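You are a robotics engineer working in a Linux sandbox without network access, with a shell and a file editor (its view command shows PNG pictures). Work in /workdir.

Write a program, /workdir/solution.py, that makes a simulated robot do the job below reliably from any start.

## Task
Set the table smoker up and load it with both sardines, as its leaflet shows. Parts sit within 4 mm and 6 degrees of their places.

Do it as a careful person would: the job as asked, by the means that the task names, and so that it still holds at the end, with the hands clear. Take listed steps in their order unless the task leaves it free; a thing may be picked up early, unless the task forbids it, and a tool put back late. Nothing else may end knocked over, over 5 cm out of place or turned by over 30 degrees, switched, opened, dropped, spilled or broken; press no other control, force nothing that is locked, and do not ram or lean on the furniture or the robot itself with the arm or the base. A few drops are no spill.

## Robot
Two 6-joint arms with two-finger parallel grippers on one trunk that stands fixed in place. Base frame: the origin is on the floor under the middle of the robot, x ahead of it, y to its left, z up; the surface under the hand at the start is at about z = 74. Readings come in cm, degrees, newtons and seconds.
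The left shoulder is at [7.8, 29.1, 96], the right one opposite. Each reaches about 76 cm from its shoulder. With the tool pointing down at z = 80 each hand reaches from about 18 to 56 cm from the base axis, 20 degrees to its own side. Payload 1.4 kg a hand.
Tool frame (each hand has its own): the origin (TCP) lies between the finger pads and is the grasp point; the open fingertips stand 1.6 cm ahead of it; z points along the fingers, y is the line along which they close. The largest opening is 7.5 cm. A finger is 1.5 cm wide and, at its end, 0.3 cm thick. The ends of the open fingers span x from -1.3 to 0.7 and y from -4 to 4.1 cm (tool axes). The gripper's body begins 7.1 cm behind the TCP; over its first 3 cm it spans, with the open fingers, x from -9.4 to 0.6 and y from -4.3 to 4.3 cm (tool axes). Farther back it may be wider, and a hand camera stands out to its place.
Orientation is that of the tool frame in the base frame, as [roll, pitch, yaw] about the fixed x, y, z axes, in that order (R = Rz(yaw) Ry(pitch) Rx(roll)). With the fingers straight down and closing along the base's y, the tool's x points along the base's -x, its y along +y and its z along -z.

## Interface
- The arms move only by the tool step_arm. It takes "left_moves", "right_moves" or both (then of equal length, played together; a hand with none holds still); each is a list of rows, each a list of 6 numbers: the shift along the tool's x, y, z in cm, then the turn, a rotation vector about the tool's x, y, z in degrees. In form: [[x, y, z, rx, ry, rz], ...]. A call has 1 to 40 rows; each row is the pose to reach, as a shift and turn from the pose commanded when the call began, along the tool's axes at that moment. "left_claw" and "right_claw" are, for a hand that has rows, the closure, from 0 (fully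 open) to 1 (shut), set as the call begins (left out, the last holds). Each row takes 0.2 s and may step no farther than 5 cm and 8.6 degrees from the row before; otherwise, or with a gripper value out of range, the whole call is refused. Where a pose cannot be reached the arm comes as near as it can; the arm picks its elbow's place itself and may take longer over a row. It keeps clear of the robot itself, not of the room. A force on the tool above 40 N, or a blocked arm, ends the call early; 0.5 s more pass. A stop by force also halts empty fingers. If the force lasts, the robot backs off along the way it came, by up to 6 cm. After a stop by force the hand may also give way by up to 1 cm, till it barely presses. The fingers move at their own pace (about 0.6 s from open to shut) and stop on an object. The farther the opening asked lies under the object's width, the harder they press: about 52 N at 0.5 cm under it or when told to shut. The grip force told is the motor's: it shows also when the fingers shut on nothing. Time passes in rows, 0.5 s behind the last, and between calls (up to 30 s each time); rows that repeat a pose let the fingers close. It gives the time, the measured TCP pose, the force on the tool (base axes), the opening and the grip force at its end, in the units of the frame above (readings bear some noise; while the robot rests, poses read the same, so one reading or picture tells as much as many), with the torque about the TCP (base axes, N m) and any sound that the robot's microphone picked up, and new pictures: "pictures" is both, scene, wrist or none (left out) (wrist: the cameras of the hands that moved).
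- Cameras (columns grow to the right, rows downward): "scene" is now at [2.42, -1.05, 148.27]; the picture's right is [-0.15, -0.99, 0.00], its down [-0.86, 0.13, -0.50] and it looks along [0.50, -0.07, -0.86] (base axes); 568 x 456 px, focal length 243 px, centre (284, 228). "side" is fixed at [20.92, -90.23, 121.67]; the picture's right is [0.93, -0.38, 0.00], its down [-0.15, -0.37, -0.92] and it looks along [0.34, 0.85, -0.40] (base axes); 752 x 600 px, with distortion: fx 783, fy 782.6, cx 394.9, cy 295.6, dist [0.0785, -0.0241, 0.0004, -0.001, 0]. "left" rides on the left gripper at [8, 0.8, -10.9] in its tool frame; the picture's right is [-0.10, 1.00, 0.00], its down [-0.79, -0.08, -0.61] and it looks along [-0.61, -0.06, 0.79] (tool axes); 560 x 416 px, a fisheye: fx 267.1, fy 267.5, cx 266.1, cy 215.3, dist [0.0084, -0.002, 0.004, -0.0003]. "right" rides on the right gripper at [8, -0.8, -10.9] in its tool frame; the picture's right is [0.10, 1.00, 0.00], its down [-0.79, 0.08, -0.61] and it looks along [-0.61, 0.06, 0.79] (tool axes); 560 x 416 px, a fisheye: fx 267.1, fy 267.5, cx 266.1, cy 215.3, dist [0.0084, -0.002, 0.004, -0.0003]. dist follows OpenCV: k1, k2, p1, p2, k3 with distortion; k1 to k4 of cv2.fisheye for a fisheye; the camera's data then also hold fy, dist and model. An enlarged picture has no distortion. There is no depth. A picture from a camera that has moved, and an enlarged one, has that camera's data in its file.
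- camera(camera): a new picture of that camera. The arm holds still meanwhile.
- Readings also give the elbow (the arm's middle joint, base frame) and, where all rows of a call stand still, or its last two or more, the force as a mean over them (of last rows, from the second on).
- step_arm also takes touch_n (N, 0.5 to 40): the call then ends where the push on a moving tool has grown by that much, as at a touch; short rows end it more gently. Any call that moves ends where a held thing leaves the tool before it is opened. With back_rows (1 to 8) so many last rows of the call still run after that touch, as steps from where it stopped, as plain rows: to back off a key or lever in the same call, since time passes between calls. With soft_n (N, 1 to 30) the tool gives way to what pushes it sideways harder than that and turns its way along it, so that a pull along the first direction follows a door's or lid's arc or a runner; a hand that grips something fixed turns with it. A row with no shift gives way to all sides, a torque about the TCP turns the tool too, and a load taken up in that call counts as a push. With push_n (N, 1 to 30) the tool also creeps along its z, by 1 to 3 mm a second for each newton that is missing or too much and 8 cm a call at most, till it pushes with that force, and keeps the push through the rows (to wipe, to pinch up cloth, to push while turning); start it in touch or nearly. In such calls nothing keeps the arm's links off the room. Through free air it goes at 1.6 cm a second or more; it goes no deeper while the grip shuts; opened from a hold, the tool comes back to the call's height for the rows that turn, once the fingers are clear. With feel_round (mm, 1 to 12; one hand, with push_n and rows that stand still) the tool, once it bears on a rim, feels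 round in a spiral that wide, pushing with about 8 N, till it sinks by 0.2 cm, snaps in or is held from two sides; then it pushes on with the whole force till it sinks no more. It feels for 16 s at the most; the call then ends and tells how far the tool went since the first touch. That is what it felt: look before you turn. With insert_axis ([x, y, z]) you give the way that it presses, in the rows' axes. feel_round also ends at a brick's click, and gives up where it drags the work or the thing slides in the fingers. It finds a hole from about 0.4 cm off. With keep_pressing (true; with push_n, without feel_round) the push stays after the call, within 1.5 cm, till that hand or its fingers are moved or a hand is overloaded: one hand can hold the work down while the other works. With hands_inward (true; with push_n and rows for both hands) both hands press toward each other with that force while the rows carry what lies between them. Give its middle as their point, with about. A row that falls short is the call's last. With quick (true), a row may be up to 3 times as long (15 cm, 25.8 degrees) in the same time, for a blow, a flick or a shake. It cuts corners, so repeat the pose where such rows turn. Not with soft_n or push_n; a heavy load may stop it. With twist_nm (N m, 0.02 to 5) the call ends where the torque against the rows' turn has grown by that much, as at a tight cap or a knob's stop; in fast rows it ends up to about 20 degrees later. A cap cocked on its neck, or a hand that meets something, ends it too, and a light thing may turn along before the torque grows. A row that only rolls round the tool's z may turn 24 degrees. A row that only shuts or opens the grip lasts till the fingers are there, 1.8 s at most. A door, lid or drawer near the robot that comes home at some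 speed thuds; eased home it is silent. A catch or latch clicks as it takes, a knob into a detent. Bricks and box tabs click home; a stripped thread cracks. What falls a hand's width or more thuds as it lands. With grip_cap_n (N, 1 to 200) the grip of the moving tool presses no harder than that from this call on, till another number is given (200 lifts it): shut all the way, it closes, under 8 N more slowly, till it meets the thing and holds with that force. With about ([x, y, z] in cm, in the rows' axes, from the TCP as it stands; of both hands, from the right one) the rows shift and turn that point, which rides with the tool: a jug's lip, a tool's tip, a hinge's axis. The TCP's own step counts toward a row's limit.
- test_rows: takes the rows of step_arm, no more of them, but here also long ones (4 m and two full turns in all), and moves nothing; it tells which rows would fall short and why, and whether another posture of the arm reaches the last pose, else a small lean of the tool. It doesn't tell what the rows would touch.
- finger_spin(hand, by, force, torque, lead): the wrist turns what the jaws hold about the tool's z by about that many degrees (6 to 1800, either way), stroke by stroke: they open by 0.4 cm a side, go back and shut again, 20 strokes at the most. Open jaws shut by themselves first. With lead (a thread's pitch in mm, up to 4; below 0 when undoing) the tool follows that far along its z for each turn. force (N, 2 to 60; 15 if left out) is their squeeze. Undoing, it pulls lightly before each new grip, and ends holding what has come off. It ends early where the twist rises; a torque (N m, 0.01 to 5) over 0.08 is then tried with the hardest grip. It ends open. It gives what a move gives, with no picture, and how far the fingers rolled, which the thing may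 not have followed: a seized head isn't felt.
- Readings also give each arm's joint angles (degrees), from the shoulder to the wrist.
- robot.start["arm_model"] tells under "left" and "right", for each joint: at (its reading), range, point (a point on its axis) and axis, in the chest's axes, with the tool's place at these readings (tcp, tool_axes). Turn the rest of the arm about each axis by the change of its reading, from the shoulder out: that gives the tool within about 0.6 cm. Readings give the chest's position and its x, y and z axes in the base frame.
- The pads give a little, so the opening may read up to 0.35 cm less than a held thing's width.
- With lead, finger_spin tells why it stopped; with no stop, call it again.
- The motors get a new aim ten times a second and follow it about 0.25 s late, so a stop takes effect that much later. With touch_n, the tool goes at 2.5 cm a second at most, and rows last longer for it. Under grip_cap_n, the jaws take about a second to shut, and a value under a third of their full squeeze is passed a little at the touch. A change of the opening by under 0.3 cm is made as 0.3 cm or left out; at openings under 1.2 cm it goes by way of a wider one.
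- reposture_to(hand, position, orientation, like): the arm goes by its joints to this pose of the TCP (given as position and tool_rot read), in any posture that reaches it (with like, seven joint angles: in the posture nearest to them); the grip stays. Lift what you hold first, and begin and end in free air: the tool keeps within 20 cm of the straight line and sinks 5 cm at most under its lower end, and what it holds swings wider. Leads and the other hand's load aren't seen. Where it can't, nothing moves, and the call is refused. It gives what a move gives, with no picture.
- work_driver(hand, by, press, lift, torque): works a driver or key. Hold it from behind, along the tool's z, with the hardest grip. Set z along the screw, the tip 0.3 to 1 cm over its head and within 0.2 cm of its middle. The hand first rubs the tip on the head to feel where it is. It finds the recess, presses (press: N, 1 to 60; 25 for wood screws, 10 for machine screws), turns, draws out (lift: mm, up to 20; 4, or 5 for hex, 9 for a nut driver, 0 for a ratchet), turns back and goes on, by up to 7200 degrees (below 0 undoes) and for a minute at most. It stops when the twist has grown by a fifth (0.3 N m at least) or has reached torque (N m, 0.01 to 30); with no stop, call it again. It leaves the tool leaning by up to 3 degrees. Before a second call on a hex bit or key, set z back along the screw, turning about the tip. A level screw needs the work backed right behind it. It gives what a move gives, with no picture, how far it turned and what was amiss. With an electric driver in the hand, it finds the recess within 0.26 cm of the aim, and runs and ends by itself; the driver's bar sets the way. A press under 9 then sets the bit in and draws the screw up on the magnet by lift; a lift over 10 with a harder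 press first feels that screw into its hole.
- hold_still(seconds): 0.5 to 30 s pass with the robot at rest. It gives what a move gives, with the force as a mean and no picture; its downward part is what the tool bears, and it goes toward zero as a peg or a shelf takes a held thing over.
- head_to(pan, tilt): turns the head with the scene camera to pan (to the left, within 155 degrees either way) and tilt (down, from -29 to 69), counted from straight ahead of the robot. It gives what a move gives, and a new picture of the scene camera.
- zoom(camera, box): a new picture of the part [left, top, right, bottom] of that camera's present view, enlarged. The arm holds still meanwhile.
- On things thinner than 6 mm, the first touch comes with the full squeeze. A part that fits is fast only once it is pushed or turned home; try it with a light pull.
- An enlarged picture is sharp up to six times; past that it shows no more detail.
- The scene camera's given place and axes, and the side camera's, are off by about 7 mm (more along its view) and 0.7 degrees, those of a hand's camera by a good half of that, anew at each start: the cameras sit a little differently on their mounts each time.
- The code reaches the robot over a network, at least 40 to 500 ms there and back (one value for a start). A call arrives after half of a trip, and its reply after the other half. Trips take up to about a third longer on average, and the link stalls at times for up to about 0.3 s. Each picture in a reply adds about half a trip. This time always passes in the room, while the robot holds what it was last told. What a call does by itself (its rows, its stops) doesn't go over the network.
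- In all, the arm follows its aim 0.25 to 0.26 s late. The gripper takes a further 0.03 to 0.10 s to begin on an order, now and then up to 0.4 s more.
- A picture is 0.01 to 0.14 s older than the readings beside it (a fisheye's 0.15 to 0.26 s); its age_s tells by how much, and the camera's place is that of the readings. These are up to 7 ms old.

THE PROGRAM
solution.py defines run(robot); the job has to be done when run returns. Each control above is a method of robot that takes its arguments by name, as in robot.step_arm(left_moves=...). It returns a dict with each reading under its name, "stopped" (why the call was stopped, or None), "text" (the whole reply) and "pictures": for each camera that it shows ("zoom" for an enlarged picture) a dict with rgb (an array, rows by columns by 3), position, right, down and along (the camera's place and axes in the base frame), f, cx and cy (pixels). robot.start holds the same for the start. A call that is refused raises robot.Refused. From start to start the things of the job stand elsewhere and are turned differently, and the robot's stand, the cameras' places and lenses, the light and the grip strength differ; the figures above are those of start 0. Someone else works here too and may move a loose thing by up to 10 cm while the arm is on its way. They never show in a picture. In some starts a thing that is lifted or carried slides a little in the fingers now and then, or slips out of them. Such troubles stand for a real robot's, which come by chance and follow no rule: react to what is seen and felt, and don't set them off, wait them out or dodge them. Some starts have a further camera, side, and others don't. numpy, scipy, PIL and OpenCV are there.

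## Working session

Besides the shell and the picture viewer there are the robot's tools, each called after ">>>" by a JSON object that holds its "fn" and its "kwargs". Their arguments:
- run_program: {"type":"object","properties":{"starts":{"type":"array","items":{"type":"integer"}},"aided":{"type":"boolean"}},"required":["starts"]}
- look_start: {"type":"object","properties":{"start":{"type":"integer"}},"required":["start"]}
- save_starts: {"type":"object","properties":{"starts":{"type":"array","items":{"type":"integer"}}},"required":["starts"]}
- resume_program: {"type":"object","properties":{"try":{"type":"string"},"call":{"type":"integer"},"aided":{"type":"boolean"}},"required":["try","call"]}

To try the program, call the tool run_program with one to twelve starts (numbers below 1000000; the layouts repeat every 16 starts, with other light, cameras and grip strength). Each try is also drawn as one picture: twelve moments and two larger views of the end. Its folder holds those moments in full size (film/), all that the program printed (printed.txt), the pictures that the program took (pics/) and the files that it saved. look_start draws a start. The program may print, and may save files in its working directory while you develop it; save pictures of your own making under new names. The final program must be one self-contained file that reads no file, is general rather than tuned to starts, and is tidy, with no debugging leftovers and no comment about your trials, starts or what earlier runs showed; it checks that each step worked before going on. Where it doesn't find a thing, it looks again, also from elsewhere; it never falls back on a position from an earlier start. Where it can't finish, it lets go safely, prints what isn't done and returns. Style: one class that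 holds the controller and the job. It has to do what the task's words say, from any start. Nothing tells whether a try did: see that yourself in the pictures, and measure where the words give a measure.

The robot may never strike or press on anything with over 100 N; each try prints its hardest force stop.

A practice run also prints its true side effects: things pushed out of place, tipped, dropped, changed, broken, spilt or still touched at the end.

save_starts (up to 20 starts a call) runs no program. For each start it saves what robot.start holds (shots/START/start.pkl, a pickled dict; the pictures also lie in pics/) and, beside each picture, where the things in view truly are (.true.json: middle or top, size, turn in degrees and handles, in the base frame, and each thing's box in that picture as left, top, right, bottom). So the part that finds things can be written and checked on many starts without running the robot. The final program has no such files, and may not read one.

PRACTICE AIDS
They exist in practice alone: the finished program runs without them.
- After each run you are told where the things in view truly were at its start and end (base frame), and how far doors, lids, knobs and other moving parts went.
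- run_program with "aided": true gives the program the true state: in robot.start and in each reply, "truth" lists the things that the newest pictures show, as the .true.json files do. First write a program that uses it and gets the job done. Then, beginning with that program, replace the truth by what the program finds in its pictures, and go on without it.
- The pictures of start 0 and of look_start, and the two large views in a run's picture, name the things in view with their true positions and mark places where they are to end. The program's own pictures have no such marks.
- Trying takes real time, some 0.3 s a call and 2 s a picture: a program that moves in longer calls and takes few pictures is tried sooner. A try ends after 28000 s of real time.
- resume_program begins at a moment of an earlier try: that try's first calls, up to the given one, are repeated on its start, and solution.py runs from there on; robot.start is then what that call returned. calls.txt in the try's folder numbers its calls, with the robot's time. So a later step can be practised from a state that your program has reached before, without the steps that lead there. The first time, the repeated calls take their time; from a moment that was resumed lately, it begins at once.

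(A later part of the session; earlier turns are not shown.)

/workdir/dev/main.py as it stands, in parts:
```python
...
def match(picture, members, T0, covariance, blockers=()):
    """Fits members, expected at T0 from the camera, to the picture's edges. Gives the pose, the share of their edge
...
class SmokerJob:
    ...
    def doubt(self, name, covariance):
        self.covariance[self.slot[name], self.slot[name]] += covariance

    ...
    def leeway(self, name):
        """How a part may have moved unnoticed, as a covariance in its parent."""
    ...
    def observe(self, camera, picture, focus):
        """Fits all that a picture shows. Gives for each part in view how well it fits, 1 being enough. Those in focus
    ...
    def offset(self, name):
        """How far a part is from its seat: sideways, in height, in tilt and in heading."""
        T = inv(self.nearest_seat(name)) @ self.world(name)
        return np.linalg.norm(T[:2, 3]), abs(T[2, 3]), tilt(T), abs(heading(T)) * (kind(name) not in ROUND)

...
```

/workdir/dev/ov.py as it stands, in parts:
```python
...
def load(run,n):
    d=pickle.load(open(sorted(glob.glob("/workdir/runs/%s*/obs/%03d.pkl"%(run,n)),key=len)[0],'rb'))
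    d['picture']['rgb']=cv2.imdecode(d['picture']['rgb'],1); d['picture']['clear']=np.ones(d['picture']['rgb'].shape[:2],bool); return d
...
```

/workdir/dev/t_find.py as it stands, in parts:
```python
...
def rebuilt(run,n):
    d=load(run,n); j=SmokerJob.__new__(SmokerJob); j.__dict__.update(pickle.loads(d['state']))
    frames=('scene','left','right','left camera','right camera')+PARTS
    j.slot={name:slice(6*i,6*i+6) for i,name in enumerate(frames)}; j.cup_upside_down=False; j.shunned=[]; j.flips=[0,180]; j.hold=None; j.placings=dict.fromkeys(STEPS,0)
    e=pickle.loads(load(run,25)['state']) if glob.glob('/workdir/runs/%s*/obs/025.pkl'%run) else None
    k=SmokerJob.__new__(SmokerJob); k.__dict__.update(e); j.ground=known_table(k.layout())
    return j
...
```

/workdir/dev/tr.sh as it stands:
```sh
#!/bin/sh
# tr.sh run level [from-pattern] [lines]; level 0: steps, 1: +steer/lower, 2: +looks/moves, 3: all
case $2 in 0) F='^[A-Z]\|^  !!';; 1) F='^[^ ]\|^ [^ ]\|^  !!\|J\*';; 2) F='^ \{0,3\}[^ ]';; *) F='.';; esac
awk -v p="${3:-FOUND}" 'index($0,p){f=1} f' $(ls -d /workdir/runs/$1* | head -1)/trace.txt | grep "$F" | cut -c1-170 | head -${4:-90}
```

>>> {"fn": "run_program", "kwargs": {"starts": [81,82,83,84,85,86,87,88,92,93,94,95], "aided": true}}

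```text
start 81: the program ran to its end; ended at 1012 s after 594 calls; force stops 0; side effects: none; picture: runs/036_start81/film.png
truly, at the start (base frame, cm): smoker stand middle [51.6, 5.3, 77.7], turned -83.0 degrees; spirit burner middle [38.2, -5.9, 75.8], turned -178.0 degrees; smoke pan middle [47.5, 29.0, 77.9], turned -88.0 degrees; wood chip cup middle [30.9, -6.1, 75.0], turned -163.0 degrees; drip plate middle [57.3, -20.9, 75.7], turned 109.0 degrees; wire rack middle [39.1, -19.8, 75.5], turned -176.0 degrees; sardine middle [27.9, 9.9, 75.2], turned -86.0 degrees; sardine middle [33.5, 10.3, 75.2], turned -86.0 degrees; smoker lid middle [28.1, 34.6, 75.9], turned -85.0 degrees; sardine tray middle [30.7, 10.1, 74.4], turned -86.0 degrees; wall clamp middle [32.4, -38.3, 76.5], turned 0.0 degrees; end wall middle [37.2, -39.0, 78.5], turned -90.0 degrees; long wall middle [42.0, -43.5, 78.5], turned -90.0 degrees
truly, at the end (base frame, cm): smoker stand middle [46.4, 3.4, 77.7], turned -83.0 degrees; spirit burner middle [46.3, 3.4, 76.4], turned -65.0 degrees; smoke pan middle [46.4, 3.3, 84.1], turned -83.0 degrees; wood chip cup middle [46.4, 3.2, 81.6], turned -50.0 degrees; drip plate middle [46.5, 3.3, 82.3], turned 97.0 degrees; wire rack middle [46.4, 3.4, 85.7], turned -83.0 degrees; sardine middle [43.6, 3.1, 85.4], turned -82.0 degrees; sardine middle [49.1, 3.6, 85.4], turned -83.0 degrees; smoker lid middle [46.4, 3.4, 89.2], turned -83.0 degrees; wall clamp middle [32.4, -38.3, 76.5], turned 0.0 degrees; end wall middle [37.2, -39.0, 78.5], turned -90.0 degrees; wall clamp middle [32.4, -48.7, 76.5], turned 0.0 degrees; end wall middle [37.2, -48.0, 78.5], turned -90.0 degrees; long wall middle [42.0, -43.5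, 78.5], turned -90.0 degrees; draining rack middle [39.6, -43.5, 75.0], turned -90.0 degrees; long wall middle [46.8, -43.5, 78.5], turned -90.0 degrees
done 8 looks 247 real 1641 [(1007, 'The smoker is set up and loaded.')]

start 82: the program ran to its end; ended at 1079 s after 600 calls; force stops 0; side effects: none; picture: runs/036_start82/film.png
truly, at the start (base frame, cm): smoker stand middle [50.1, -5.3, 77.7], turned 117.0 degrees; spirit burner middle [35.4, -12.3, 75.8], turned -86.0 degrees; smoke pan middle [45.0, 23.3, 77.9], turned -99.0 degrees; wood chip cup middle [27.3, -11.8, 75.0], turned -71.0 degrees; drip plate middle [52.0, -28.1, 75.7], turned -163.0 degrees; wire rack middle [31.6, -31.2, 75.5], turned -115.0 degrees; sardine middle [26.3, 1.8, 75.2], turned -90.0 degrees; sardine middle [31.9, 1.8, 75.2], turned -90.0 degrees; smoker lid middle [28.2, 21.9, 75.9], turned -84.0 degrees; sardine tray middle [29.1, 1.8, 74.4], turned -90.0 degrees; wall clamp middle [32.4, -48.3, 76.5], turned 0.0 degrees; end wall middle [37.2, -49.0, 78.5], turned -90.0 degrees; table smoker leaflet middle [74.0, -7.1, 87.3], turned -95.0 degrees
truly, at the end (base frame, cm): smoker stand middle [45.0, -5.2, 77.7], turned 71.0 degrees; spirit burner middle [44.9, -5.2, 76.4], turned -60.0 degrees; smoke pan middle [45.0, -5.2, 84.1], turned 71.0 degrees; wood chip cup middle [44.9, -5.2, 81.6], turned -166.0 degrees; drip plate middle [45.0, -5.2, 82.3], turned -108.0 degrees; wire rack middle [45.0, -5.3, 85.7], turned -109.0 degrees; sardine middle [47.6, -6.2, 85.4], turned -113.0 degrees; sardine middle [42.4, -4.2, 85.4], turned -109.0 degrees; smoker lid middle [45.0, -5.3, 89.2], turned -109.0 degrees; wall clamp middle [32.4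, -48.3, 76.5], turned 0.0 degrees; end wall middle [37.2, -49.0, 78.5], turned -90.0 degrees; long wall middle [42.0, -53.5, 78.5], turned -90.0 degrees; end wall middle [37.2, -58.0, 78.5], turned -90.0 degrees; wall clamp middle [32.4, -58.7, 76.5], turned 0.0 degrees; draining rack middle [39.6, -53.5, 75.0], turned -90.0 degrees; long wall middle [46.8, -53.5, 78.5], turned -90.0 degrees
done 8 looks 256 real 1698 [(643, 'reseat plate'), (1073, 'The smoker is set up and loaded.')]

start 83: the program ran to its end; ended at 887 s after 539 calls; force stops 0; side effects: none; picture: runs/036_start83/film.png
truly, at the start (base frame, cm): smoker stand middle [47.2, 4.9, 77.7], turned -94.0 degrees; spirit burner middle [48.2, -11.0, 75.8], turned 172.0 degrees; smoke pan middle [52.1, 30.2, 77.9], turned 82.0 degrees; wood chip cup middle [57.3, -15.6, 75.0], turned 163.0 degrees; drip plate middle [40.2, -23.9, 75.7], turned 94.0 degrees; wire rack middle [26.2, -21.5, 75.5], turned -98.0 degrees; sardine middle [28.1, -1.2, 75.2], turned -100.0 degrees; sardine middle [33.6, -2.2, 75.2], turned -100.0 degrees; smoker lid middle [34.4, 29.5, 75.9], turned 73.0 degrees; sardine tray middle [30.9, -1.7, 74.4], turned -100.0 degrees; wall clamp middle [32.4, -43.3, 76.5], turned 0.0 degrees; end wall middle [37.2, -44.0, 78.5], turned -90.0 degrees
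truly, at the end (base frame, cm): smoker stand middle [47.2, 4.9, 77.7], turned -94.0 degrees; spirit burner middle [47.2, 4.8, 76.4], turned -116.0 degrees; smoke pan middle [47.2, 5.0, 84.1], turned 86.0 degrees; wood chip cup middle [47.3, 5.0, 81.6], turned 175.0 degrees; drip plate middle [47.3, 5.0, 82.3], turned 86.0 degrees; wire rack middle [47.3, 4.9, 85.7], turned -94.0 degrees; sardine middle [50.1, 4.9, 85.4], turned -94.0 degrees; sardine middle [44.7, 5.1, 85.4], turned -92.0 degrees; smoker lid middle [47.2, 4.9, 89.2], turned 86.0 degrees; wall clamp middle [32.4, -43.3, 76.5], turned 0.0 degrees; end wall middle [37.2, -44.0, 78.5], turned -90.0 degrees; wall clamp middle [32.4, -53.7, 76.5], turned 0.0 degrees; long wall middle [42.0, -48.5, 78.5], turned -90.0 degrees; end wall middle [37.2, -53.0, 78.5], turned -90.0 degrees; draining rack middle [39.6, -48.5, 75.0], turned -90.0 degrees; long wall middle [46.8, -48.5, 78.5], turned -90.0 degrees
done 8 looks 227 real 1481 [(366, 'reseat cup'), (881, 'The smoker is set up and loaded.')]

start 84: the program ran to its end; ended at 903 s after 557 calls; force stops 0; side effects: none; picture: runs/036_start84/film.png
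truly, at the start (base frame, cm): smoker stand middle [55.1, 2.7, 77.7], turned 179.0 degrees; spirit burner middle [46.9, -9.7, 75.8], turned -128.0 degrees; smoke pan middle [56.1, 24.6, 77.9], turned -89.0 degrees; wood chip cup middle [31.5, -12.7, 75.0], turned 39.0 degrees; drip plate middle [60.3, -26.1, 75.7], turned -94.0 degrees; wire rack middle [33.8, -30.1, 75.5], turned -100.0 degrees; sardine middle [30.8, 1.1, 75.2], turned -86.0 degrees; sardine middle [36.4, 1.5, 75.2], turned -86.0 degrees; smoker lid middle [40.0, 21.9, 75.9], turned -92.0 degrees; wall clamp middle [37.4, -48.3, 76.5], turned 0.0 degrees; end wall middle [42.2, -49.0, 78.5], turned -90.0 degrees; wall clamp middle [37.4, -58.7, 76.5], turned 0.0 degrees; end wall middle [42.2, -58.0, 78.5], turned -90.0 degrees; long wall middle [47.0, -53.5, 78.5], turned -90.0 degrees; draining rack middle [44.6, -53.5, 75.0], turned -90.0 degrees; sardine tray middle [33.6, 1.3, 74.4], turned -86.0 degrees
truly, at the end (base frame, cm): smoker stand middle [47.7, -9.7, 77.7], turned -107.0 degrees; spirit burner middle [47.7, -9.8, 76.4], turned -3.0 degrees; smoke pan middle [47.6, -9.7, 84.1], turned -107.0 degrees; wood chip cup middle [47.7, -9.7, 81.6], turned -37.0 degrees; drip plate middle [47.8, -9.7, 82.3], turned -107.0 degrees; wire rack middle [47.6, -9.5, 85.7], turned -107.0 degrees; sardine middle [44.9, -8.9, 85.4], turned -108.0 degrees; sardine middle [50.4, -10.5, 85.4], turned -107.0 degrees; smoker lid middle [47.5, -9.8, 89.2], turned -107.0 degrees; wall clamp middle [37.4, -48.3, 76.5], turned 0.0 degrees; end wall middle [42.2, -49.0, 78.5], turned -90.0 degrees; wall clamp middle [37.4, -58.7, 76.5], turned 0.0 degrees; long wall middle [47.0, -53.5, 78.5], turned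 -90.0 degrees; end wall middle [42.2, -58.0, 78.5], turned -90.0 degrees; draining rack middle [44.6, -53.5, 75.0], turned -90.0 degrees; long wall middle [51.8, -53.5, 78.5], turned -90.0 degrees
done 8 looks 248 real 1583 [(54, 'left  6 (left hand): held thing left tool; com'), (898, 'The smoker is set up and loaded.')]

start 85: the program ran to its end; ended at 819 s after 480 calls; force stops 0; side effects: none; picture: runs/036_start85/film.png
truly, at the start (base frame, cm): smoker stand middle [52.0, 5.3, 77.7], turned -82.0 degrees; spirit burner middle [37.8, -9.2, 75.8], turned 150.0 degrees; smoke pan middle [48.9, 29.2, 77.9], turned -88.0 degrees; wood chip cup middle [26.2, -4.3, 75.0], turned -155.0 degrees; drip plate middle [50.3, -24.8, 75.7], turned -22.0 degrees; wire rack middle [30.3, -25.1, 75.5], turned -5.0 degrees; sardine middle [30.1, 8.7, 75.2], turned -92.0 degrees; sardine middle [35.7, 8.6, 75.2], turned -92.0 degrees; smoker lid middle [29.2, 28.1, 75.9], turned -88.0 degrees; sardine tray middle [32.9, 8.7, 74.4], turned -92.0 degrees; wall clamp middle [32.4, -43.3, 76.5], turned 0.0 degrees; end wall middle [37.2, -44.0, 78.5], turned -90.0 degrees; long wall middle [42.0, -48.5, 78.5], turned -90.0 degrees; table smoker leaflet middle [74.6, -1.8, 87.3], turned -93.0 degrees
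truly, at the end (base frame, cm): smoker stand middle [45.1, -6.3, 77.7], turned -157.0 degrees; spirit burner middle [45.1, -6.3, 76.4], turned 151.0 degrees; smoke pan middle [45.0, -6.3, 84.1], turned -157.0 degrees; wood chip cup middle [45.0, -6.4, 81.6], turned -130.0 degrees; drip plate middle [45.2, -6.3, 82.3], turned 23.0 degrees; wire rack middle [44.9, -6.4, 85.7], turned 23.0 degrees; sardine middle [43.9, -3.7, 85.4], turned -157.0 degrees; sardine middle [46.1, -8.9, 85.4], turned -157.0 degrees; smoker lid middle [44.9, -6.4, 89.2], turned -157.0 degrees; wall clamp middle [32.4, -43.3, 76.5], turned 0.0 degrees; end wall middle [37.2, -44.0, 78.5], turned -90.0 degrees; long wall middle [42.0, -48.5, 78.5], turned -90.0 degrees; wall clamp middle [32.4, -53.7, 76.5], turned 0.0 degrees; end wall middle [37.2, -53.0, 78.5], turned -90.0 degrees; draining rack middle [39.6, -48.5, 75.0], turned -90.0 degrees; long wall middle [46.8, -48.5, 78.5], turned -90.0 degrees
done 8 looks 213 real 1423 [(165, 'left  8 (left hand): held thing left tool; com'), (814, 'The smoker is set up and loaded.')]

start 86: the program ran to its end; ended at 982 s after 523 calls; force stops 0; side effects: none; picture: runs/036_start86/film.png
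truly, at the start (base frame, cm): smoker stand middle [53.9, 6.4, 77.7], turned -98.0 degrees; spirit burner middle [38.7, -7.0, 75.8], turned -95.0 degrees; smoke pan middle [56.7, 30.1, 77.9], turned -78.0 degrees; wood chip cup middle [29.2, -7.0, 75.0], turned -117.0 degrees; drip plate middle [54.6, -24.2, 75.7], turned 42.0 degrees; wire rack middle [35.5, -24.4, 75.5], turned -84.0 degrees; sardine middle [31.8, 8.2, 75.2], turned -85.0 degrees; sardine middle [37.4, 8.7, 75.2], turned -85.0 degrees; smoker lid middle [34.0, 30.2, 75.9], turned 90.0 degrees; sardine tray middle [34.6, 8.5, 74.4], turned -85.0 degrees; wall clamp middle [37.4, -43.3, 76.5], turned 0.0 degrees; end wall middle [42.2, -44.0, 78.5], turned -90.0 degrees
truly, at the end (base frame, cm): smoker stand middle [44.6, -6.1, 77.7], turned -127.0 degrees; spirit burner middle [44.5, -6.1, 76.4], turned -42.0 degrees; smoke pan middle [44.6, -6.0, 84.1], turned -127.0 degrees; wood chip cup middle [44.6, -6.0, 81.6], turned 84.0 degrees; drip plate middle [44.5, -6.0, 82.3], turned 53.0 degrees; wire rack middle [44.7, -6.1, 85.7], turned -127.0 degrees; sardine middle [42.3, -4.4, 85.4], turned -128.0 degrees; sardine middle [46.9, -7.9, 85.4], turned -126.0 degrees; smoker lid middle [44.6, -6.1, 89.2], turned 53.0 degrees; wall clamp middle [37.4, -43.3, 76.5], turned 0.0 degrees; end wall middle [42.2, -44.0, 78.5], turned -90.0 degrees; wall clamp middle [37.4, -53.7, 76.5], turned 0.0 degrees; end wall middle [42.2, -53.0, 78.5], turned -90.0 degrees; long wall middle [47.0, -48.5, 78.5], turned -90.0 degrees; draining rack middle [44.6, -48.5, 75.0], turned -90.0 degrees; long wall middle [51.8, -48.5, 78.5], turned -90.0 degrees
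done 8 looks 226 real 1584 [(885, 'lid is not where it was'), (976, 'The smoker is set up and loaded.')]

start 87: the program ran to its end; ended at 1283 s after 656 calls; force stops 0; side effects: none; picture: runs/036_start87/film.png
truly, at the start (base frame, cm): smoker stand middle [58.2, -7.9, 77.7], turned -89.0 degrees; spirit burner middle [52.6, -24.5, 75.8], turned -10.0 degrees; smoke pan middle [54.3, 14.2, 77.9], turned 174.0 degrees; wood chip cup middle [42.0, -16.6, 75.0], turned -67.0 degrees; drip plate middle [55.5, -38.6, 75.7], turned -3.0 degrees; wire rack middle [34.9, -32.2, 75.5], turned -107.0 degrees; sardine middle [35.4, -3.7, 75.2], turned -85.0 degrees; sardine middle [40.9, -3.3, 75.2], turned -85.0 degrees; smoker lid middle [35.4, 17.7, 75.9], turned -91.0 degrees; sardine tray middle [38.2, -3.5, 74.4], turned -85.0 degrees; wall clamp middle [37.4, -53.3, 76.5], turned 0.0 degrees; end wall middle [42.2, -54.0, 78.5], turned -90.0 degrees; wall clamp middle [37.4, -63.7, 76.5], turned 0.0 degrees; end wall middle [42.2, -63.0, 78.5], turned -90.0 degrees; long wall middle [47.0, -58.5, 78.5], turned -90.0 degrees; draining rack middle [44.6, -58.5, 75.0], turned -90.0 degrees
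truly, at the end (base frame, cm): smoker stand middle [56.9, -22.6, 77.7], turned -12.0 degrees; spirit burner middle [56.9, -22.6, 76.7], turned 161.0 degrees; smoke pan middle [56.8, -22.7, 84.1], turned 168.0 degrees; wood chip cup middle [56.8, -22.6, 81.6], turned -49.0 degrees; drip plate middle [56.9, -22.7, 82.3], turned -12.0 degrees; wire rack middle [56.9, -22.7, 85.7], turned 168.0 degrees; sardine middle [56.4, -25.4, 85.4], turned 168.0 degrees; sardine middle [57.5, -19.9, 85.4], turned 168.0 degrees; smoker lid middle [56.9, -22.7, 89.2], turned 168.0 degrees; wall clamp middle [37.4, -53.3, 76.5], turned 0.0 degrees; end wall middle [42.2, -54.0, 78.5], turned -90.0 degrees; long wall middle [47.0, -58.5, 78.5], turned -90.0 degrees; wall clamp middle [37.4, -63.7, 76.5], turned 0.0 degrees; end wall middle [42.2, -63.0, 78.5], turned -90.0 degrees; draining rack middle [44.6, -58.5, 75.0], turned -90.0 degrees; long wall middle [51.8, -58.5, 78.5], turned -90.0 degrees
done 8 looks 274 real 1802 [(238, 'right  12 (right hand): held thing left tool; '), (1276, 'The smoker is set up and loaded.')]

start 88: the program ran to its end; ended at 841 s after 527 calls; force stops 0; side effects: none; picture: runs/036_start88/film.png
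truly, at the start (base frame, cm): smoker stand middle [50.9, 3.8, 77.7], turned -94.0 degrees; spirit burner middle [35.7, -9.0, 75.8], turned -126.0 degrees; smoke pan middle [53.0, 26.9, 77.9], turned -93.0 degrees; wood chip cup middle [51.7, -12.7, 75.0], turned -82.0 degrees; drip plate middle [52.2, -23.5, 75.7], turned 6.0 degrees; wire rack middle [31.2, -26.6, 75.5], turned -120.0 degrees; sardine middle [29.1, 6.3, 75.2], turned -91.0 degrees; sardine middle [34.7, 6.2, 75.2], turned -91.0 degrees; smoker lid middle [36.8, 27.3, 75.9], turned -90.0 degrees; sardine tray middle [31.9, 6.2, 74.4], turned -91.0 degrees; wall clamp middle [32.4, -43.3, 76.5], turned 0.0 degrees; end wall middle [37.2, -44.0, 78.5], turned -90.0 degrees
truly, at the end (base frame, cm): smoker stand middle [45.3, 2.1, 77.7], turned -94.0 degrees; spirit burner middle [45.2, 2.2, 76.4], turned -56.0 degrees; smoke pan middle [45.2, 2.1, 84.1], turned -95.0 degrees; wood chip cup middle [45.3, 2.1, 81.6], turned 167.0 degrees; drip plate middle [45.1, 2.0, 82.3], turned 85.0 degrees; wire rack middle [45.4, 2.2, 85.7], turned -95.0 degrees; sardine middle [48.2, 1.8, 85.4], turned -93.0 degrees; sardine middle [42.4, 2.3, 85.4], turned -95.0 degrees; smoker lid middle [45.3, 2.1, 89.2], turned -94.0 degrees; wall clamp middle [32.4, -43.3, 76.5], turned 0.0 degrees; end wall middle [37.2, -44.0, 78.5], turned -90.0 degrees; wall clamp middle [32.4, -53.7, 76.5], turned 0.0 degrees; long wall middle [42.0, -48.5, 78.5], turned -90.0 degrees; end wall middle [37.2, -53.0, 78.5], turned -90.0 degrees; draining rack middle [39.6, -48.5, 75.0], turned -90.0 degrees; long wall middle [46.8, -48.5, 78.5], turned -90.0 degrees
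done 8 looks 229 real 1483 [(837, 'The smoker is set up and loaded.')]

start 92: the program ran to its end; ended at 937 s after 583 calls; force stops 0; side effects: none; picture: runs/036_start92/film.png
truly, at the start (base frame, cm): smoker stand middle [55.0, -5.6, 77.7], turned -99.0 degrees; spirit burner middle [41.8, -15.8, 75.8], turned -71.0 degrees; smoke pan middle [53.1, 23.1, 77.9], turned -73.0 degrees; wood chip cup middle [32.6, -17.0, 75.0], turned -137.0 degrees; drip plate middle [62.9, -29.6, 75.7], turned -110.0 degrees; wire rack middle [42.0, -32.1, 75.5], turned -93.0 degrees; sardine middle [34.2, 1.5, 75.2], turned -92.0 degrees; sardine middle [39.8, 1.3, 75.2], turned -92.0 degrees; smoker lid middle [33.6, 24.1, 75.9], turned -72.0 degrees; sardine tray middle [37.0, 1.4, 74.4], turned -92.0 degrees; wall clamp middle [37.4, -48.3, 76.5], turned 0.0 degrees; end wall middle [42.2, -49.0, 78.5], turned -90.0 degrees; table smoker leaflet middle [76.0, 10.7, 87.3], turned -92.0 degrees
truly, at the end (base frame, cm): smoker stand middle [49.6, -11.1, 77.7], turned -98.0 degrees; spirit burner middle [49.5, -11.2, 76.4], turned -20.0 degrees; smoke pan middle [49.6, -11.2, 84.1], turned -99.0 degrees; wood chip cup middle [49.7, -11.2, 81.6], turned -87.0 degrees; drip plate middle [49.8, -11.2, 82.3], turned -99.0 degrees; wire rack middle [49.6, -11.1, 85.7], turned -99.0 degrees; sardine middle [52.4, -11.6, 85.4], turned -98.0 degrees; sardine middle [47.1, -10.7, 85.4], turned -100.0 degrees; smoker lid middle [49.7, -11.2, 89.2], turned -98.0 degrees; wall clamp middle [37.4, -48.3, 76.5], turned 0.0 degrees; end wall middle [42.2, -49.0, 78.5], turned -90.0 degrees; wall clamp middle [37.4, -58.7, 76.5], turned 0.0 degrees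; long wall middle [47.0, -53.5, 78.5], turned -90.0 degrees; end wall middle [42.2, -58.0, 78.5], turned -90.0 degrees; draining rack middle [44.6, -53.5, 75.0], turned -90.0 degrees; long wall middle [51.8, -53.5, 78.5], turned -90.0 degrees
done 8 looks 255 real 1628 [(298, 'right  10 (right hand): held thing left tool; '), (630, 'reseat rack'), (932, 'The smoker is set up and loaded.')]

start 93: the program ran to its end; ended at 1167 s after 548 calls; force stops 0; side effects: none; picture: runs/036_start93/film.png
truly, at the start (base frame, cm): smoker stand middle [52.0, 4.6, 77.7], turned -98.0 degrees; spirit burner middle [48.1, -12.6, 75.8], turned 22.0 degrees; smoke pan middle [51.3, 29.4, 77.9], turned -86.0 degrees; wood chip cup middle [29.2, -7.1, 75.0], turned -95.0 degrees; drip plate middle [63.0, -30.8, 75.7], turned -72.0 degrees; wire rack middle [36.1, -23.5, 75.5], turned -84.0 degrees; sardine middle [32.4, 5.9, 75.2], turned -90.0 degrees; sardine middle [38.0, 5.9, 75.2], turned -90.0 degrees; smoker lid middle [35.5, 26.5, 75.9], turned -91.0 degrees; sardine tray middle [35.2, 5.9, 74.4], turned -90.0 degrees; wall clamp middle [37.4, -43.3, 76.5], turned 0.0 degrees; end wall middle [42.2, -44.0, 78.5], turned -90.0 degrees; table smoker leaflet middle [75.9, 14.3, 87.3], turned -97.0 degrees
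truly, at the end (base frame, cm): smoker stand middle [49.2, -3.0, 77.7], turned -109.0 degrees; spirit burner middle [49.1, -3.1, 76.4], turned 101.0 degrees; smoke pan middle [49.2, -3.1, 84.1], turned -109.0 degrees; wood chip cup middle [49.2, -3.0, 81.6], turned -174.0 degrees; drip plate middle [49.4, -3.1, 82.3], turned -109.0 degrees; wire rack middle [49.1, -3.2, 85.7], turned -109.0 degrees; sardine middle [52.1, -4.1, 85.4], turned -110.0 degrees; sardine middle [46.7, -2.1, 85.4], turned -109.0 degrees; smoker lid middle [49.3, -3.2, 89.2], turned -109.0 degrees; wall clamp middle [37.4, -43.3, 76.5], turned 0.0 degrees; end wall middle [42.2, -44.0, 78.5], turned -90.0 degrees; wall clamp middle [37.4, -53.7, 76.5], turned 0.0 degrees; end wall middle [42.2, -53.0, 78.5], turned -90.0 degrees; long wall middle [47.0, -48.5, 78.5], turned -90.0 degrees; draining rack middle [44.6, -48.5, 75.0], turned -90.0 degrees; long wall middle [51.8, -48.5, 78.5], turned -90.0 degrees
done 8 looks 235 real 1725 [(170, 'left  4 (left hand): held thing left tool; com'), (264, 'left  13 (left hand): held thing left tool; co'), (1159, 'The smoker is set up and loaded.')]

start 94: the program ran to its end; ended at 1076 s after 619 calls; force stops 0; side effects: none; picture: runs/036_start94/film.png
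truly, at the start (base frame, cm): smoker stand middle [52.0, -6.0, 77.7], turned -84.0 degrees; spirit burner middle [40.6, -16.3, 75.8], turned -90.0 degrees; smoke pan middle [55.3, 18.1, 77.9], turned -79.0 degrees; wood chip cup middle [33.3, -21.1, 75.0], turned 170.0 degrees; drip plate middle [55.0, -25.6, 75.7], turned 171.0 degrees; wire rack middle [34.9, -35.8, 75.5], turned -25.0 degrees; sardine middle [32.1, -2.1, 75.2], turned -90.0 degrees; sardine middle [37.7, -2.1, 75.2], turned -90.0 degrees; smoker lid middle [35.3, 17.3, 75.9], turned -89.0 degrees; sardine tray middle [34.9, -2.1, 74.4], turned -90.0 degrees
truly, at the end (base frame, cm): smoker stand middle [49.3, -6.3, 77.7], turned -100.0 degrees; spirit burner middle [49.4, -6.3, 76.4], turned -71.0 degrees; smoke pan middle [49.3, -6.3, 84.1], turned -101.0 degrees; wood chip cup middle [49.4, -6.2, 81.6], turned -156.0 degrees; drip plate middle [49.3, -6.3, 82.3], turned -100.0 degrees; wire rack middle [49.3, -6.4, 85.7], turned 80.0 degrees; sardine middle [52.0, -6.8, 85.4], turned -101.0 degrees; sardine middle [46.6, -5.9, 85.4], turned -101.0 degrees; smoker lid middle [49.3, -6.3, 89.2], turned -101.0 degrees; wall clamp middle [37.4, -53.3, 76.5], turned 0.0 degrees; end wall middle [42.2, -54.0, 78.5], turned -90.0 degrees; long wall middle [47.0, -58.5, 78.5], turned -90.0 degrees; wall clamp middle [37.4, -63.7, 76.5], turned 0.0 degrees; end wall middle [42.2, -63.0, 78.5], turned -90.0 degrees; draining rack middle [44.6, -58.5, 75.0], turned -90.0 degrees; long wall middle [51.8, -58.5, 78.5], turned -90.0 degrees
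done 8 looks 263 real 1741 [(133, 'right  8 (right hand): held thing left tool; c'), (180, 'fingers shut to 4.82 cm on stand'), (648, 'right hand does not get where it should'), (660, 'put rack'), (1071, 'The smoker is set up and loaded.')]

start 95: the program ran to its end; ended at 1055 s after 585 calls; force stops 0; side effects: none; picture: runs/036_start95/film.png
truly, at the start (base frame, cm): smoker stand middle [54.2, 1.4, 77.7], turned -180.0 degrees; spirit burner middle [43.1, -11.6, 75.8], turned 19.0 degrees; smoke pan middle [52.1, 24.0, 77.9], turned -92.0 degrees; wood chip cup middle [31.8, -11.1, 75.0], turned 33.0 degrees; drip plate middle [54.1, -24.7, 75.7], turned -82.0 degrees; wire rack middle [36.2, -29.5, 75.5], turned -65.0 degrees; sardine middle [29.6, 5.5, 75.2], turned -90.0 degrees; sardine middle [35.2, 5.5, 75.2], turned -90.0 degrees; smoker lid middle [33.9, 25.5, 75.9], turned -93.0 degrees; wall clamp middle [37.4, -48.3, 76.5], turned 0.0 degrees; end wall middle [42.2, -49.0, 78.5], turned -90.0 degrees; wall clamp middle [37.4, -58.7, 76.5], turned 0.0 degrees; end wall middle [42.2, -58.0, 78.5], turned -90.0 degrees; sardine tray middle [32.4, 5.5, 74.4], turned -90.0 degrees; long wall middle [47.0, -53.5, 78.5], turned -90.0 degrees; draining rack middle [44.6, -53.5, 75.0], turned -90.0 degrees
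truly, at the end (base frame, cm): smoker stand middle [45.4, -5.9, 77.7], turned -105.0 degrees; spirit burner middle [45.4, -6.0, 76.4], turned 108.0 degrees; smoke pan middle [45.3, -6.0, 84.1], turned -105.0 degrees; wood chip cup middle [45.4, -5.9, 81.6], turned -57.0 degrees; drip plate middle [45.2, -5.9, 82.3], turned -104.0 degrees; wire rack middle [45.2, -6.0, 85.7], turned 76.0 degrees; sardine middle [48.0, -6.6, 85.4], turned -104.0 degrees; sardine middle [42.6, -5.3, 85.4], turned -104.0 degrees; smoker lid middle [45.2, -6.1, 89.2], turned -104.0 degrees; wall clamp middle [37.4, -48.3, 76.5], turned 0.0 degrees; end wall middle [42.2, -49.0, 78.5], turned -90.0 degrees; wall clamp middle [37.4, -58.7, 76.5], turned 0.0 degrees; long wall middle [47.0, -53.5, 78.5], turned -90.0 degrees; end wall middle [42.2, -58.0, 78.5], turned -90.0 degrees; draining rack middle [44.6, -53.5, 75.0], turned -90.0 degrees; long wall middle [51.8, -53.5, 78.5], turned -90.0 degrees
done 8 looks 263 real 1693 [(429, 'plate is not where it was'), (580, 'reseat plate'), (1050, 'The smoker is set up and loaded.')]
```

```bash
cd /workdir; sh dev/tr.sh 036_start87 1 "FOUND" 44 | cut -c1-150; grep -h "SEATED sard" runs/036_start8[23]/trace.txt runs/036_start9[23]/trace.txt
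```

```text
FOUND sta[57 -8]90 pan[53 14]173 lid[34 18]89 pla[54 -39]176 bur[51 -25]0 tra[37 -3]94 sar[34 -4]-86 sar[40 -3]-86 rac[34 -32]73 cup[41 -17]0 missing 
PICK burner right lean 25 [-0.1 0.3 2.9] side 105 t=4
 steer right 1 [.06 -.00] side 0.07 z[-.18 -.15]
 lower right 0.1 4 [.10 -.01] side 0.11 z[-.13 -.08] F [-4 -1 2]
SEAT burner far [57.3 -7.8 74.6] strain 0.1
 steer burner 3 [.05 -.03] side 0.05 z[-.13 -.13]
 lower burner 0.0 7 [-.16 -.05] side 0.17 z[.32 .32] F [-2 -2 5]
 steer burner 7 [.08 -.05] side 0.10 z[.20 .20]
 lower burner 0.0 3 [-.03 -.03] side 0.04 z[.05 .05] F [-11 -4 2]
 relax right
SEATED burner [.09 .01 .02 .00] true [0.1 -0.0 0.0 0.0 0.0] err[-.04 -.06 -.01 .00]
PICK stand right lean 30 [0.0 0.5 2.3] side -179 t=147
 steer right 1 [.01 .03] side 0.04 z[.06 .07]
 lower right 0.1 3 [-.04 -.03] side 0.05 z[.06 .07] F [-2 -1 2]
   #41 s staJ*78 handJ* [-.19 .32 -.32][-0.5 -0.4 -0.4] 
   #48 r staJ*88 [-.04 -.01 .07][-2.1 -1.3 -0.6] 
   #53 s staJ*84 handJ* [-.26 .06 -.37][-1.7 0.6 0.3] 
DROP stand from 80.2 [60.3 -19.9 76.2]
TROUBLE the right hand was stopped: stopped in row 12 (right hand): the held thing left the tool; 
 relax right
   #54 r bur 2 staJ*76 [3.34 -2.67 -.56][8.1 -4.7 10.6] 
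PICK stand right lean 20 [0.3 0.1 2.3] side 167 t=254
 steer right 3 [-.03 .05] side 0.06 z[-.21 -.20]
 lower right 0.1 2 [.00 -.08] side 0.09 z[-.11 -.08] F [-6 -1 3]
 lower right -0.2 2 [.32 -.14] side 0.39 z[.41 .47] F [-14 -2 -10]
 relax right
ARRANGED [56.8 -20.3] 152 -> [56.4 -22.1] 168
PICK pan right lean 50 [2.2 5.7 7.0] side 174 t=330
 steer right 1 [-.05 -.03] side 0.06 z[-.05 -.04]
 lower right 0.1 4 [.20 .16] side 0.28 z[-.14 -.10] F [-4 -6 1]
SEAT pan far [56.5 -22.2 80.2] strain 0.0
   #83 r panJ*84 sta*98 [.13 -.72 -.84][4.6 0.3 0.6] 
   #84 s sta*82 panJ*82 handJ* [.44 -1.41 .50][5.2 0.8 -0.8] err[-.26 .06 -.36]-0.1
 steer pan 9 [.02 -.06] side 0.09 z[.07 .23]
 lower pan 0.2 6 [-.05 -.04] side 0.09 z[-.15 .14] F [2 -0 -0]
 lower pan 0.0 1 [-.08 -.03] side 0.14 z[-.08 .22] F [-0 -1 0]
 relax right
SEATED pan [.05 .01 .26 .45] true [-0.0 -0.0 -0.0 0.0 0.0] err[.01 -.02 .01 -.45]
PICK cup right lean 35 [-0.4 0.2 2.5] side 150 t=446
 steer right 1 [.16 -.01] side 0.16 z[-.12 -.10]
 lower right 0.1 3 [-.16 -.15] side 0.22 z[.07 .08] F [-0 -1 3]
SEAT cup far [56.5 -22.1 80.6] strain 0.0
   #102 r cupJ*77 pan*75 [-.01 -.06 .06][2.5 0.5 -0.3] 
 steer cup 0 [-.10 .05] side 0.11 z[.11 .11]
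SEATED sardine 1 [.06 .01 .05 3.31] true [0.1 2.8 0.0 -4.0 0.0] err[-.04 .00 .03 .69]
SEATED sardine 2 [.15 .01 .07 .09] true [-0.1 -2.8 0.0 0.0 0.0] err[-.05 -.02 -.01 .09]
SEATED sardine 1 [.16 .01 .06 .26] true [0.1 -2.6 0.0 0.0 0.0] err[-.04 -.06 .02 -.26]
SEATED sardine 2 [.22 .05 .05 1.75] true [-0.1 2.6 0.0 2.0 0.0] err[.05 .01 .03 -.25]
SEATED sardine 1 [.09 .03 .07 1.04] true [-0.0 -2.7 0.0 1.0 0.0] err[-.06 -.04 .04 .04]
SEATED sardine 2 [.15 .02 .09 1.40] true [0.1 2.5 0.0 -1.0 0.0] err[-.11 .13 .01 -.40]
SEATED sardine 1 [.18 .00 .03 .01] true [0.1 -2.9 0.0 -1.0 0.0] err[.01 -.04 .00 1.01]
SEATED sardine 2 [.17 .02 .07 .51] true [0.1 2.7 0.0 0.0 0.0] err[-.02 .00 .01 .51]
```

```bash
cd /workdir; sh dev/tr.sh 036_start87 2 "PICK stand" 75 | cut -c1-140 | sed -n '8,75p'
```

```text
 steer right 1 [.01 .03] side 0.04 z[.06 .07]
 lower right 0.1 3 [-.04 -.03] side 0.05 z[.06 .07] F [-2 -1 2]
   #38 r sta*86 [-.00 .01 -.02][0.2 0.0 -0.1] 
  grip right 0.0 -> 6.18 50.1
  move r 9 dq [-0.0 -1.0 -0.5 1.5 0.0 -0.0] qerr [0.1 0.6 0.2 -1.1 -0.4 0.0] err [.12 .07 -.50] F [-2 -1 -10]
   #39 r sta*84 [.02 -.02 .02][-0.0 -0.2 -0.1] 
  move r 7 dq [-2.0 -2.7 2.6 0.7 1.4 -1.7] qerr [1.2 1.6 -0.8 -1.2 0.3 -0.6] err [-.05 1.27 -.83] F [8 7 -13]
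   #40 r sta*85 [.00 -.00 .01][-0.5 -0.1 -0.1] 
   #41 s staJ*78 handJ* [-.19 .32 -.32][-0.5 -0.4 -0.4] 
  move r 10 dq [-4.2 -2.9 3.2 0.1 1.2 -1.9] qerr [0.2 1.0 0.0 -0.3 0.9 -0.3] err [-.33 .35 -.90] F [8 6 -14]
   #42 r sta*83 [-.03 .02 .24][-2.2 -0.6 -0.3] 
   #43 s sta*80 [-.07 .05 .02][0.2 0.0 0.1] 
  move r 7 dq [-1.7 -2.7 3.7 -3.2 -1.0 -1.5] qerr [0.7 1.2 -0.2 0.1 1.2 0.6] err [-.61 .92 -1.02] F [6 5 -12]
   #44 r sta*83 [-.00 .01 -.00][0.4 -0.0 -0.1] 
   #45 s sta*79 [-.08 -.02 -.04][-0.1 0.1 -0.0] 
  move r 13 dq [-4.6 -2.3 2.6 -1.9 9.2 -16.3] qerr [-0.0 0.5 0.7 1.1 0.3 1.0] err [-1.00 -.11 -.97] F [5 4 -11]
   #46 r sta*85 [-.01 -.03 .03][-0.5 -0.4 -0.3] 
   #47 s sta*78 [-.24 .13 -.15][-0.3 0.6 0.5] 
  move r 14 dq [-3.3 0.9 -3.9 3.2 8.8 -17.1] qerr [-0.6 -0.2 2.1 0.9 -0.6 0.9] err [-1.38 -.99 -1.12] F [-12 0 -12]
   #48 r staJ*88 [-.04 -.01 .07][-2.1 -1.3 -0.6] 
   #49 s sta*82 [-.23 -.08 -.03][-0.6 0.4 -0.1] 
  move r 15 dq [-1.8 1.7 -5.5 4.9 8.3 -17.0] qerr [-0.5 0.3 1.0 0.9 -1.5 0.2] err [-.85 -1.03 -.98] F [-8 -0 -14]
   #50 r sta*87 [.01 -.00 .00][-0.0 -0.2 0.0] 
   #51 s sta*81 [-.22 .00 .03][-0.4 0.1 -0.1] 
  move r 14 dq [-2.1 1.6 -5.8 7.2 7.6 -17.1] qerr [-0.2 0.9 0.4 0.6 -1.4 -0.8] err [-.55 -.72 -1.17] F [-7 0 -15]
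   #52 r sta*85 [.00 -.00 -.01][0.4 -0.0 0.1] 
   #53 s staJ*84 handJ* [-.26 .06 -.37][-1.7 0.6 0.3] 
DROP stand from 80.2 [60.3 -19.9 76.2]
TROUBLE the right hand was stopped: stopped in row 12 (right hand): the held thing left the tool; 
 relax right
  grip right 7.5 -> 7.44 0.0
  move r 12 dq [0.0 -2.4 -8.3 10.7 -0.0 0.0] qerr [0.1 0.1 -0.3 0.2 -0.1 -0.1] err [.02 .05 .01] F [-2 1 -3]
   #54 r bur 2 staJ*76 [3.34 -2.67 -.56][8.1 -4.7 10.6] 
  move r 23 dq [-20.3 -49.2 47.1 23.1 -34.6 47.4] qerr [0.3 -1.0 0.2 -0.1 -0.2 0.0] err [-.04 .06 .31] F [4 -1 1]
   #55 s   
   #56 s   
   #57 s sta*84 [.05 -.06 -.03][-0.0 -0.0 -0.0] 
   #58 s bur*66 sta*84 [.01 -.02 -.02][-0.0 -0.0 0.0] err[-.06 -.03 -.43]0.0
   #59 s tra*100 [.00 .00 -.00][0.0 -0.0 -0.0] 
PICK stand right lean 20 [0.3 0.1 2.3] side 167 t=254
  move r 26 dq [28.4 52.2 -44.4 -24.4 -10.3 36.8] qerr [0.0 0.2 -0.5 0.2 -0.0 0.1] err [.11 .03 .06] F [0 -1 2]
  grip right 7.5 -> 7.44 0.1
   #60 r sta*76 [2.20 .21 .35][-0.8 2.9 5.6] 
  move r 10 dq [-0.8 2.2 9.1 -13.8 5.3 1.7] qerr [0.1 -0.2 0.2 -0.3 0.3 -0.2] err [-.00 .16 .08] F [0 0 3]
   #61 r bur 43 sta*76 [-.11 -.06 -.07][-0.4 -0.2 -0.0] 
   #62 r bur 29 sta*79 [-.01 .26 -.07][-0.3 -0.1 -0.1] 
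 steer right 3 [-.03 .05] side 0.06 z[-.21 -.20]
 lower right 0.1 2 [.00 -.08] side 0.09 z[-.11 -.08] F [-6 -1 3]
   #63 r bur 37 sta*74 [.04 -.23 .07][0.1 0.0 0.1] 
  grip right 0.0 -> 5.97 50.4
  move r 9 dq [-0.0 -1.0 -0.6 1.5 0.0 -0.0] qerr [0.1 0.5 0.3 -1.2 -0.2 0.0] err [.14 .04 -.48] F [6 1 -13]
   #64 r bur 41 sta*75 [.03 .01 -.01][-0.1 -0.2 -0.2] 
  move r 14 dq [-2.5 -2.2 2.8 -2.2 6.5 -17.1] qerr [0.5 0.7 -0.1 1.2 -0.5 1.9] err [-.67 .34 -.61] F [2 2 -11]
   #65 r bur 39 sta*67 [-.01 .00 .01][-0.5 -0.2 -0.0] 
   #66 s sta*81 [-.17 .06 -.18][0.3 -0.1 0.1] 
  move r 6 dq [-1.1 0.3 -1.9 -0.0 -0.1 -2.7] qerr [-0.0 0.0 1.6 -0.2 0.6 -0.6] err [-.85 -.03 -.79] F [-10 0 -12]
   #67 r bur 37 sta*67 [-.01 .01 .01][-0.3 -0.1 -0.0] 
   #68 s sta*86 [-.11 -.05 -.07][-0.1 -0.1 0.2] 
 lower right -0.2 2 [.32 -.14] side 0.39 z[.41 .47] F [-14 -2 -10]
 relax right
  grip right 7.5 -> 7.47 0.1
  move r 12 dq [-0.0 -4.7 -4.5 9.1 0.0 -0.0] qerr [-0.1 -0.0 0.3 0.2 0.0 0.0] err [-.23 -.09 -.15] F [-1 -0 -3]
   #69 r sta*78 [-.12 -.18 .07][0.5 0.1 0.3] 
ARRANGED [56.8 -20.3] 152 -> [56.4 -22.1] 168
  move r 25 dq [-26.3 -50.1 36.9 31.2 2.6 -23.2] qerr [0.1 -0.9 0.0 0.1 -0.2 0.3] err [-.06 .04 .36] F [5 0 2]
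   #70 s   
   #71 s   
   #72 s sta*77 [.01 -.01 -.00][-0.0 -0.0 0.0] 
```

```bash
cd /workdir/dev; python3 ov.py 036_start87 a.png c3 k.75 54 58 58r 61 73 73r; cat > _t.py <<'EOF'
from t_find import *
import re,tracer
for n in (58,73):
    j=rebuilt('036_start87',n); d=load('036_start87',n); print(d['focus'],d['camera'])
    j.unsure.add('burner'); j.doubt('burner',4*j.leeway('burner'))
    print(j.observe('scene',d['picture'],['burner','stand']),j.offset('burner'))
import collections
sh=collections.defaultdict(list)
for p in glob.glob('/workdir/runs/03[16]_*/trace.txt'):
    done=set(); 
    for l in open(p):
        m=re.match(r'SEATED (\w+)',l)
        if m: done.add(m[1][:3])
        if l.startswith('PICK') : pick=True
        m=re.match(r'   #\d+ s (\w+)J?\*(\d+)',l)
        if m and m[1] in done and m[1] not in('pan','sta'): sh[m[1]].append(int(m[2]))
for k,v in sh.items(): print(k,sorted(v))
EOF
OMP_NUM_THREADS=1 python3 _t.py
```

```text
('burner', 'stand') scene
{'cup': np.float64(1.0730593607305936), 'plate': np.float64(1.0285714285714285), 'burner': np.float64(1.1932707355242567), 'stand': np.float64(1.5454545454545452)} (np.float64(0.07072443192438631), np.float64(0.09571814550660918), np.float64(10.8052734535213), np.float64(0.0))
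('burner', 'stand') scene
{'cup': np.float64(1.075268817204301), 'plate': np.float64(1.047872340425532), 'burner': np.float64(1.231284475965327), 'stand': np.float64(1.4727272727272727)} (np.float64(0.1069690741259509), np.float64(0.1478484163147442), np.float64(11.276447998353058), np.float64(0.0))
bur [66, 69, 87, 94]
```

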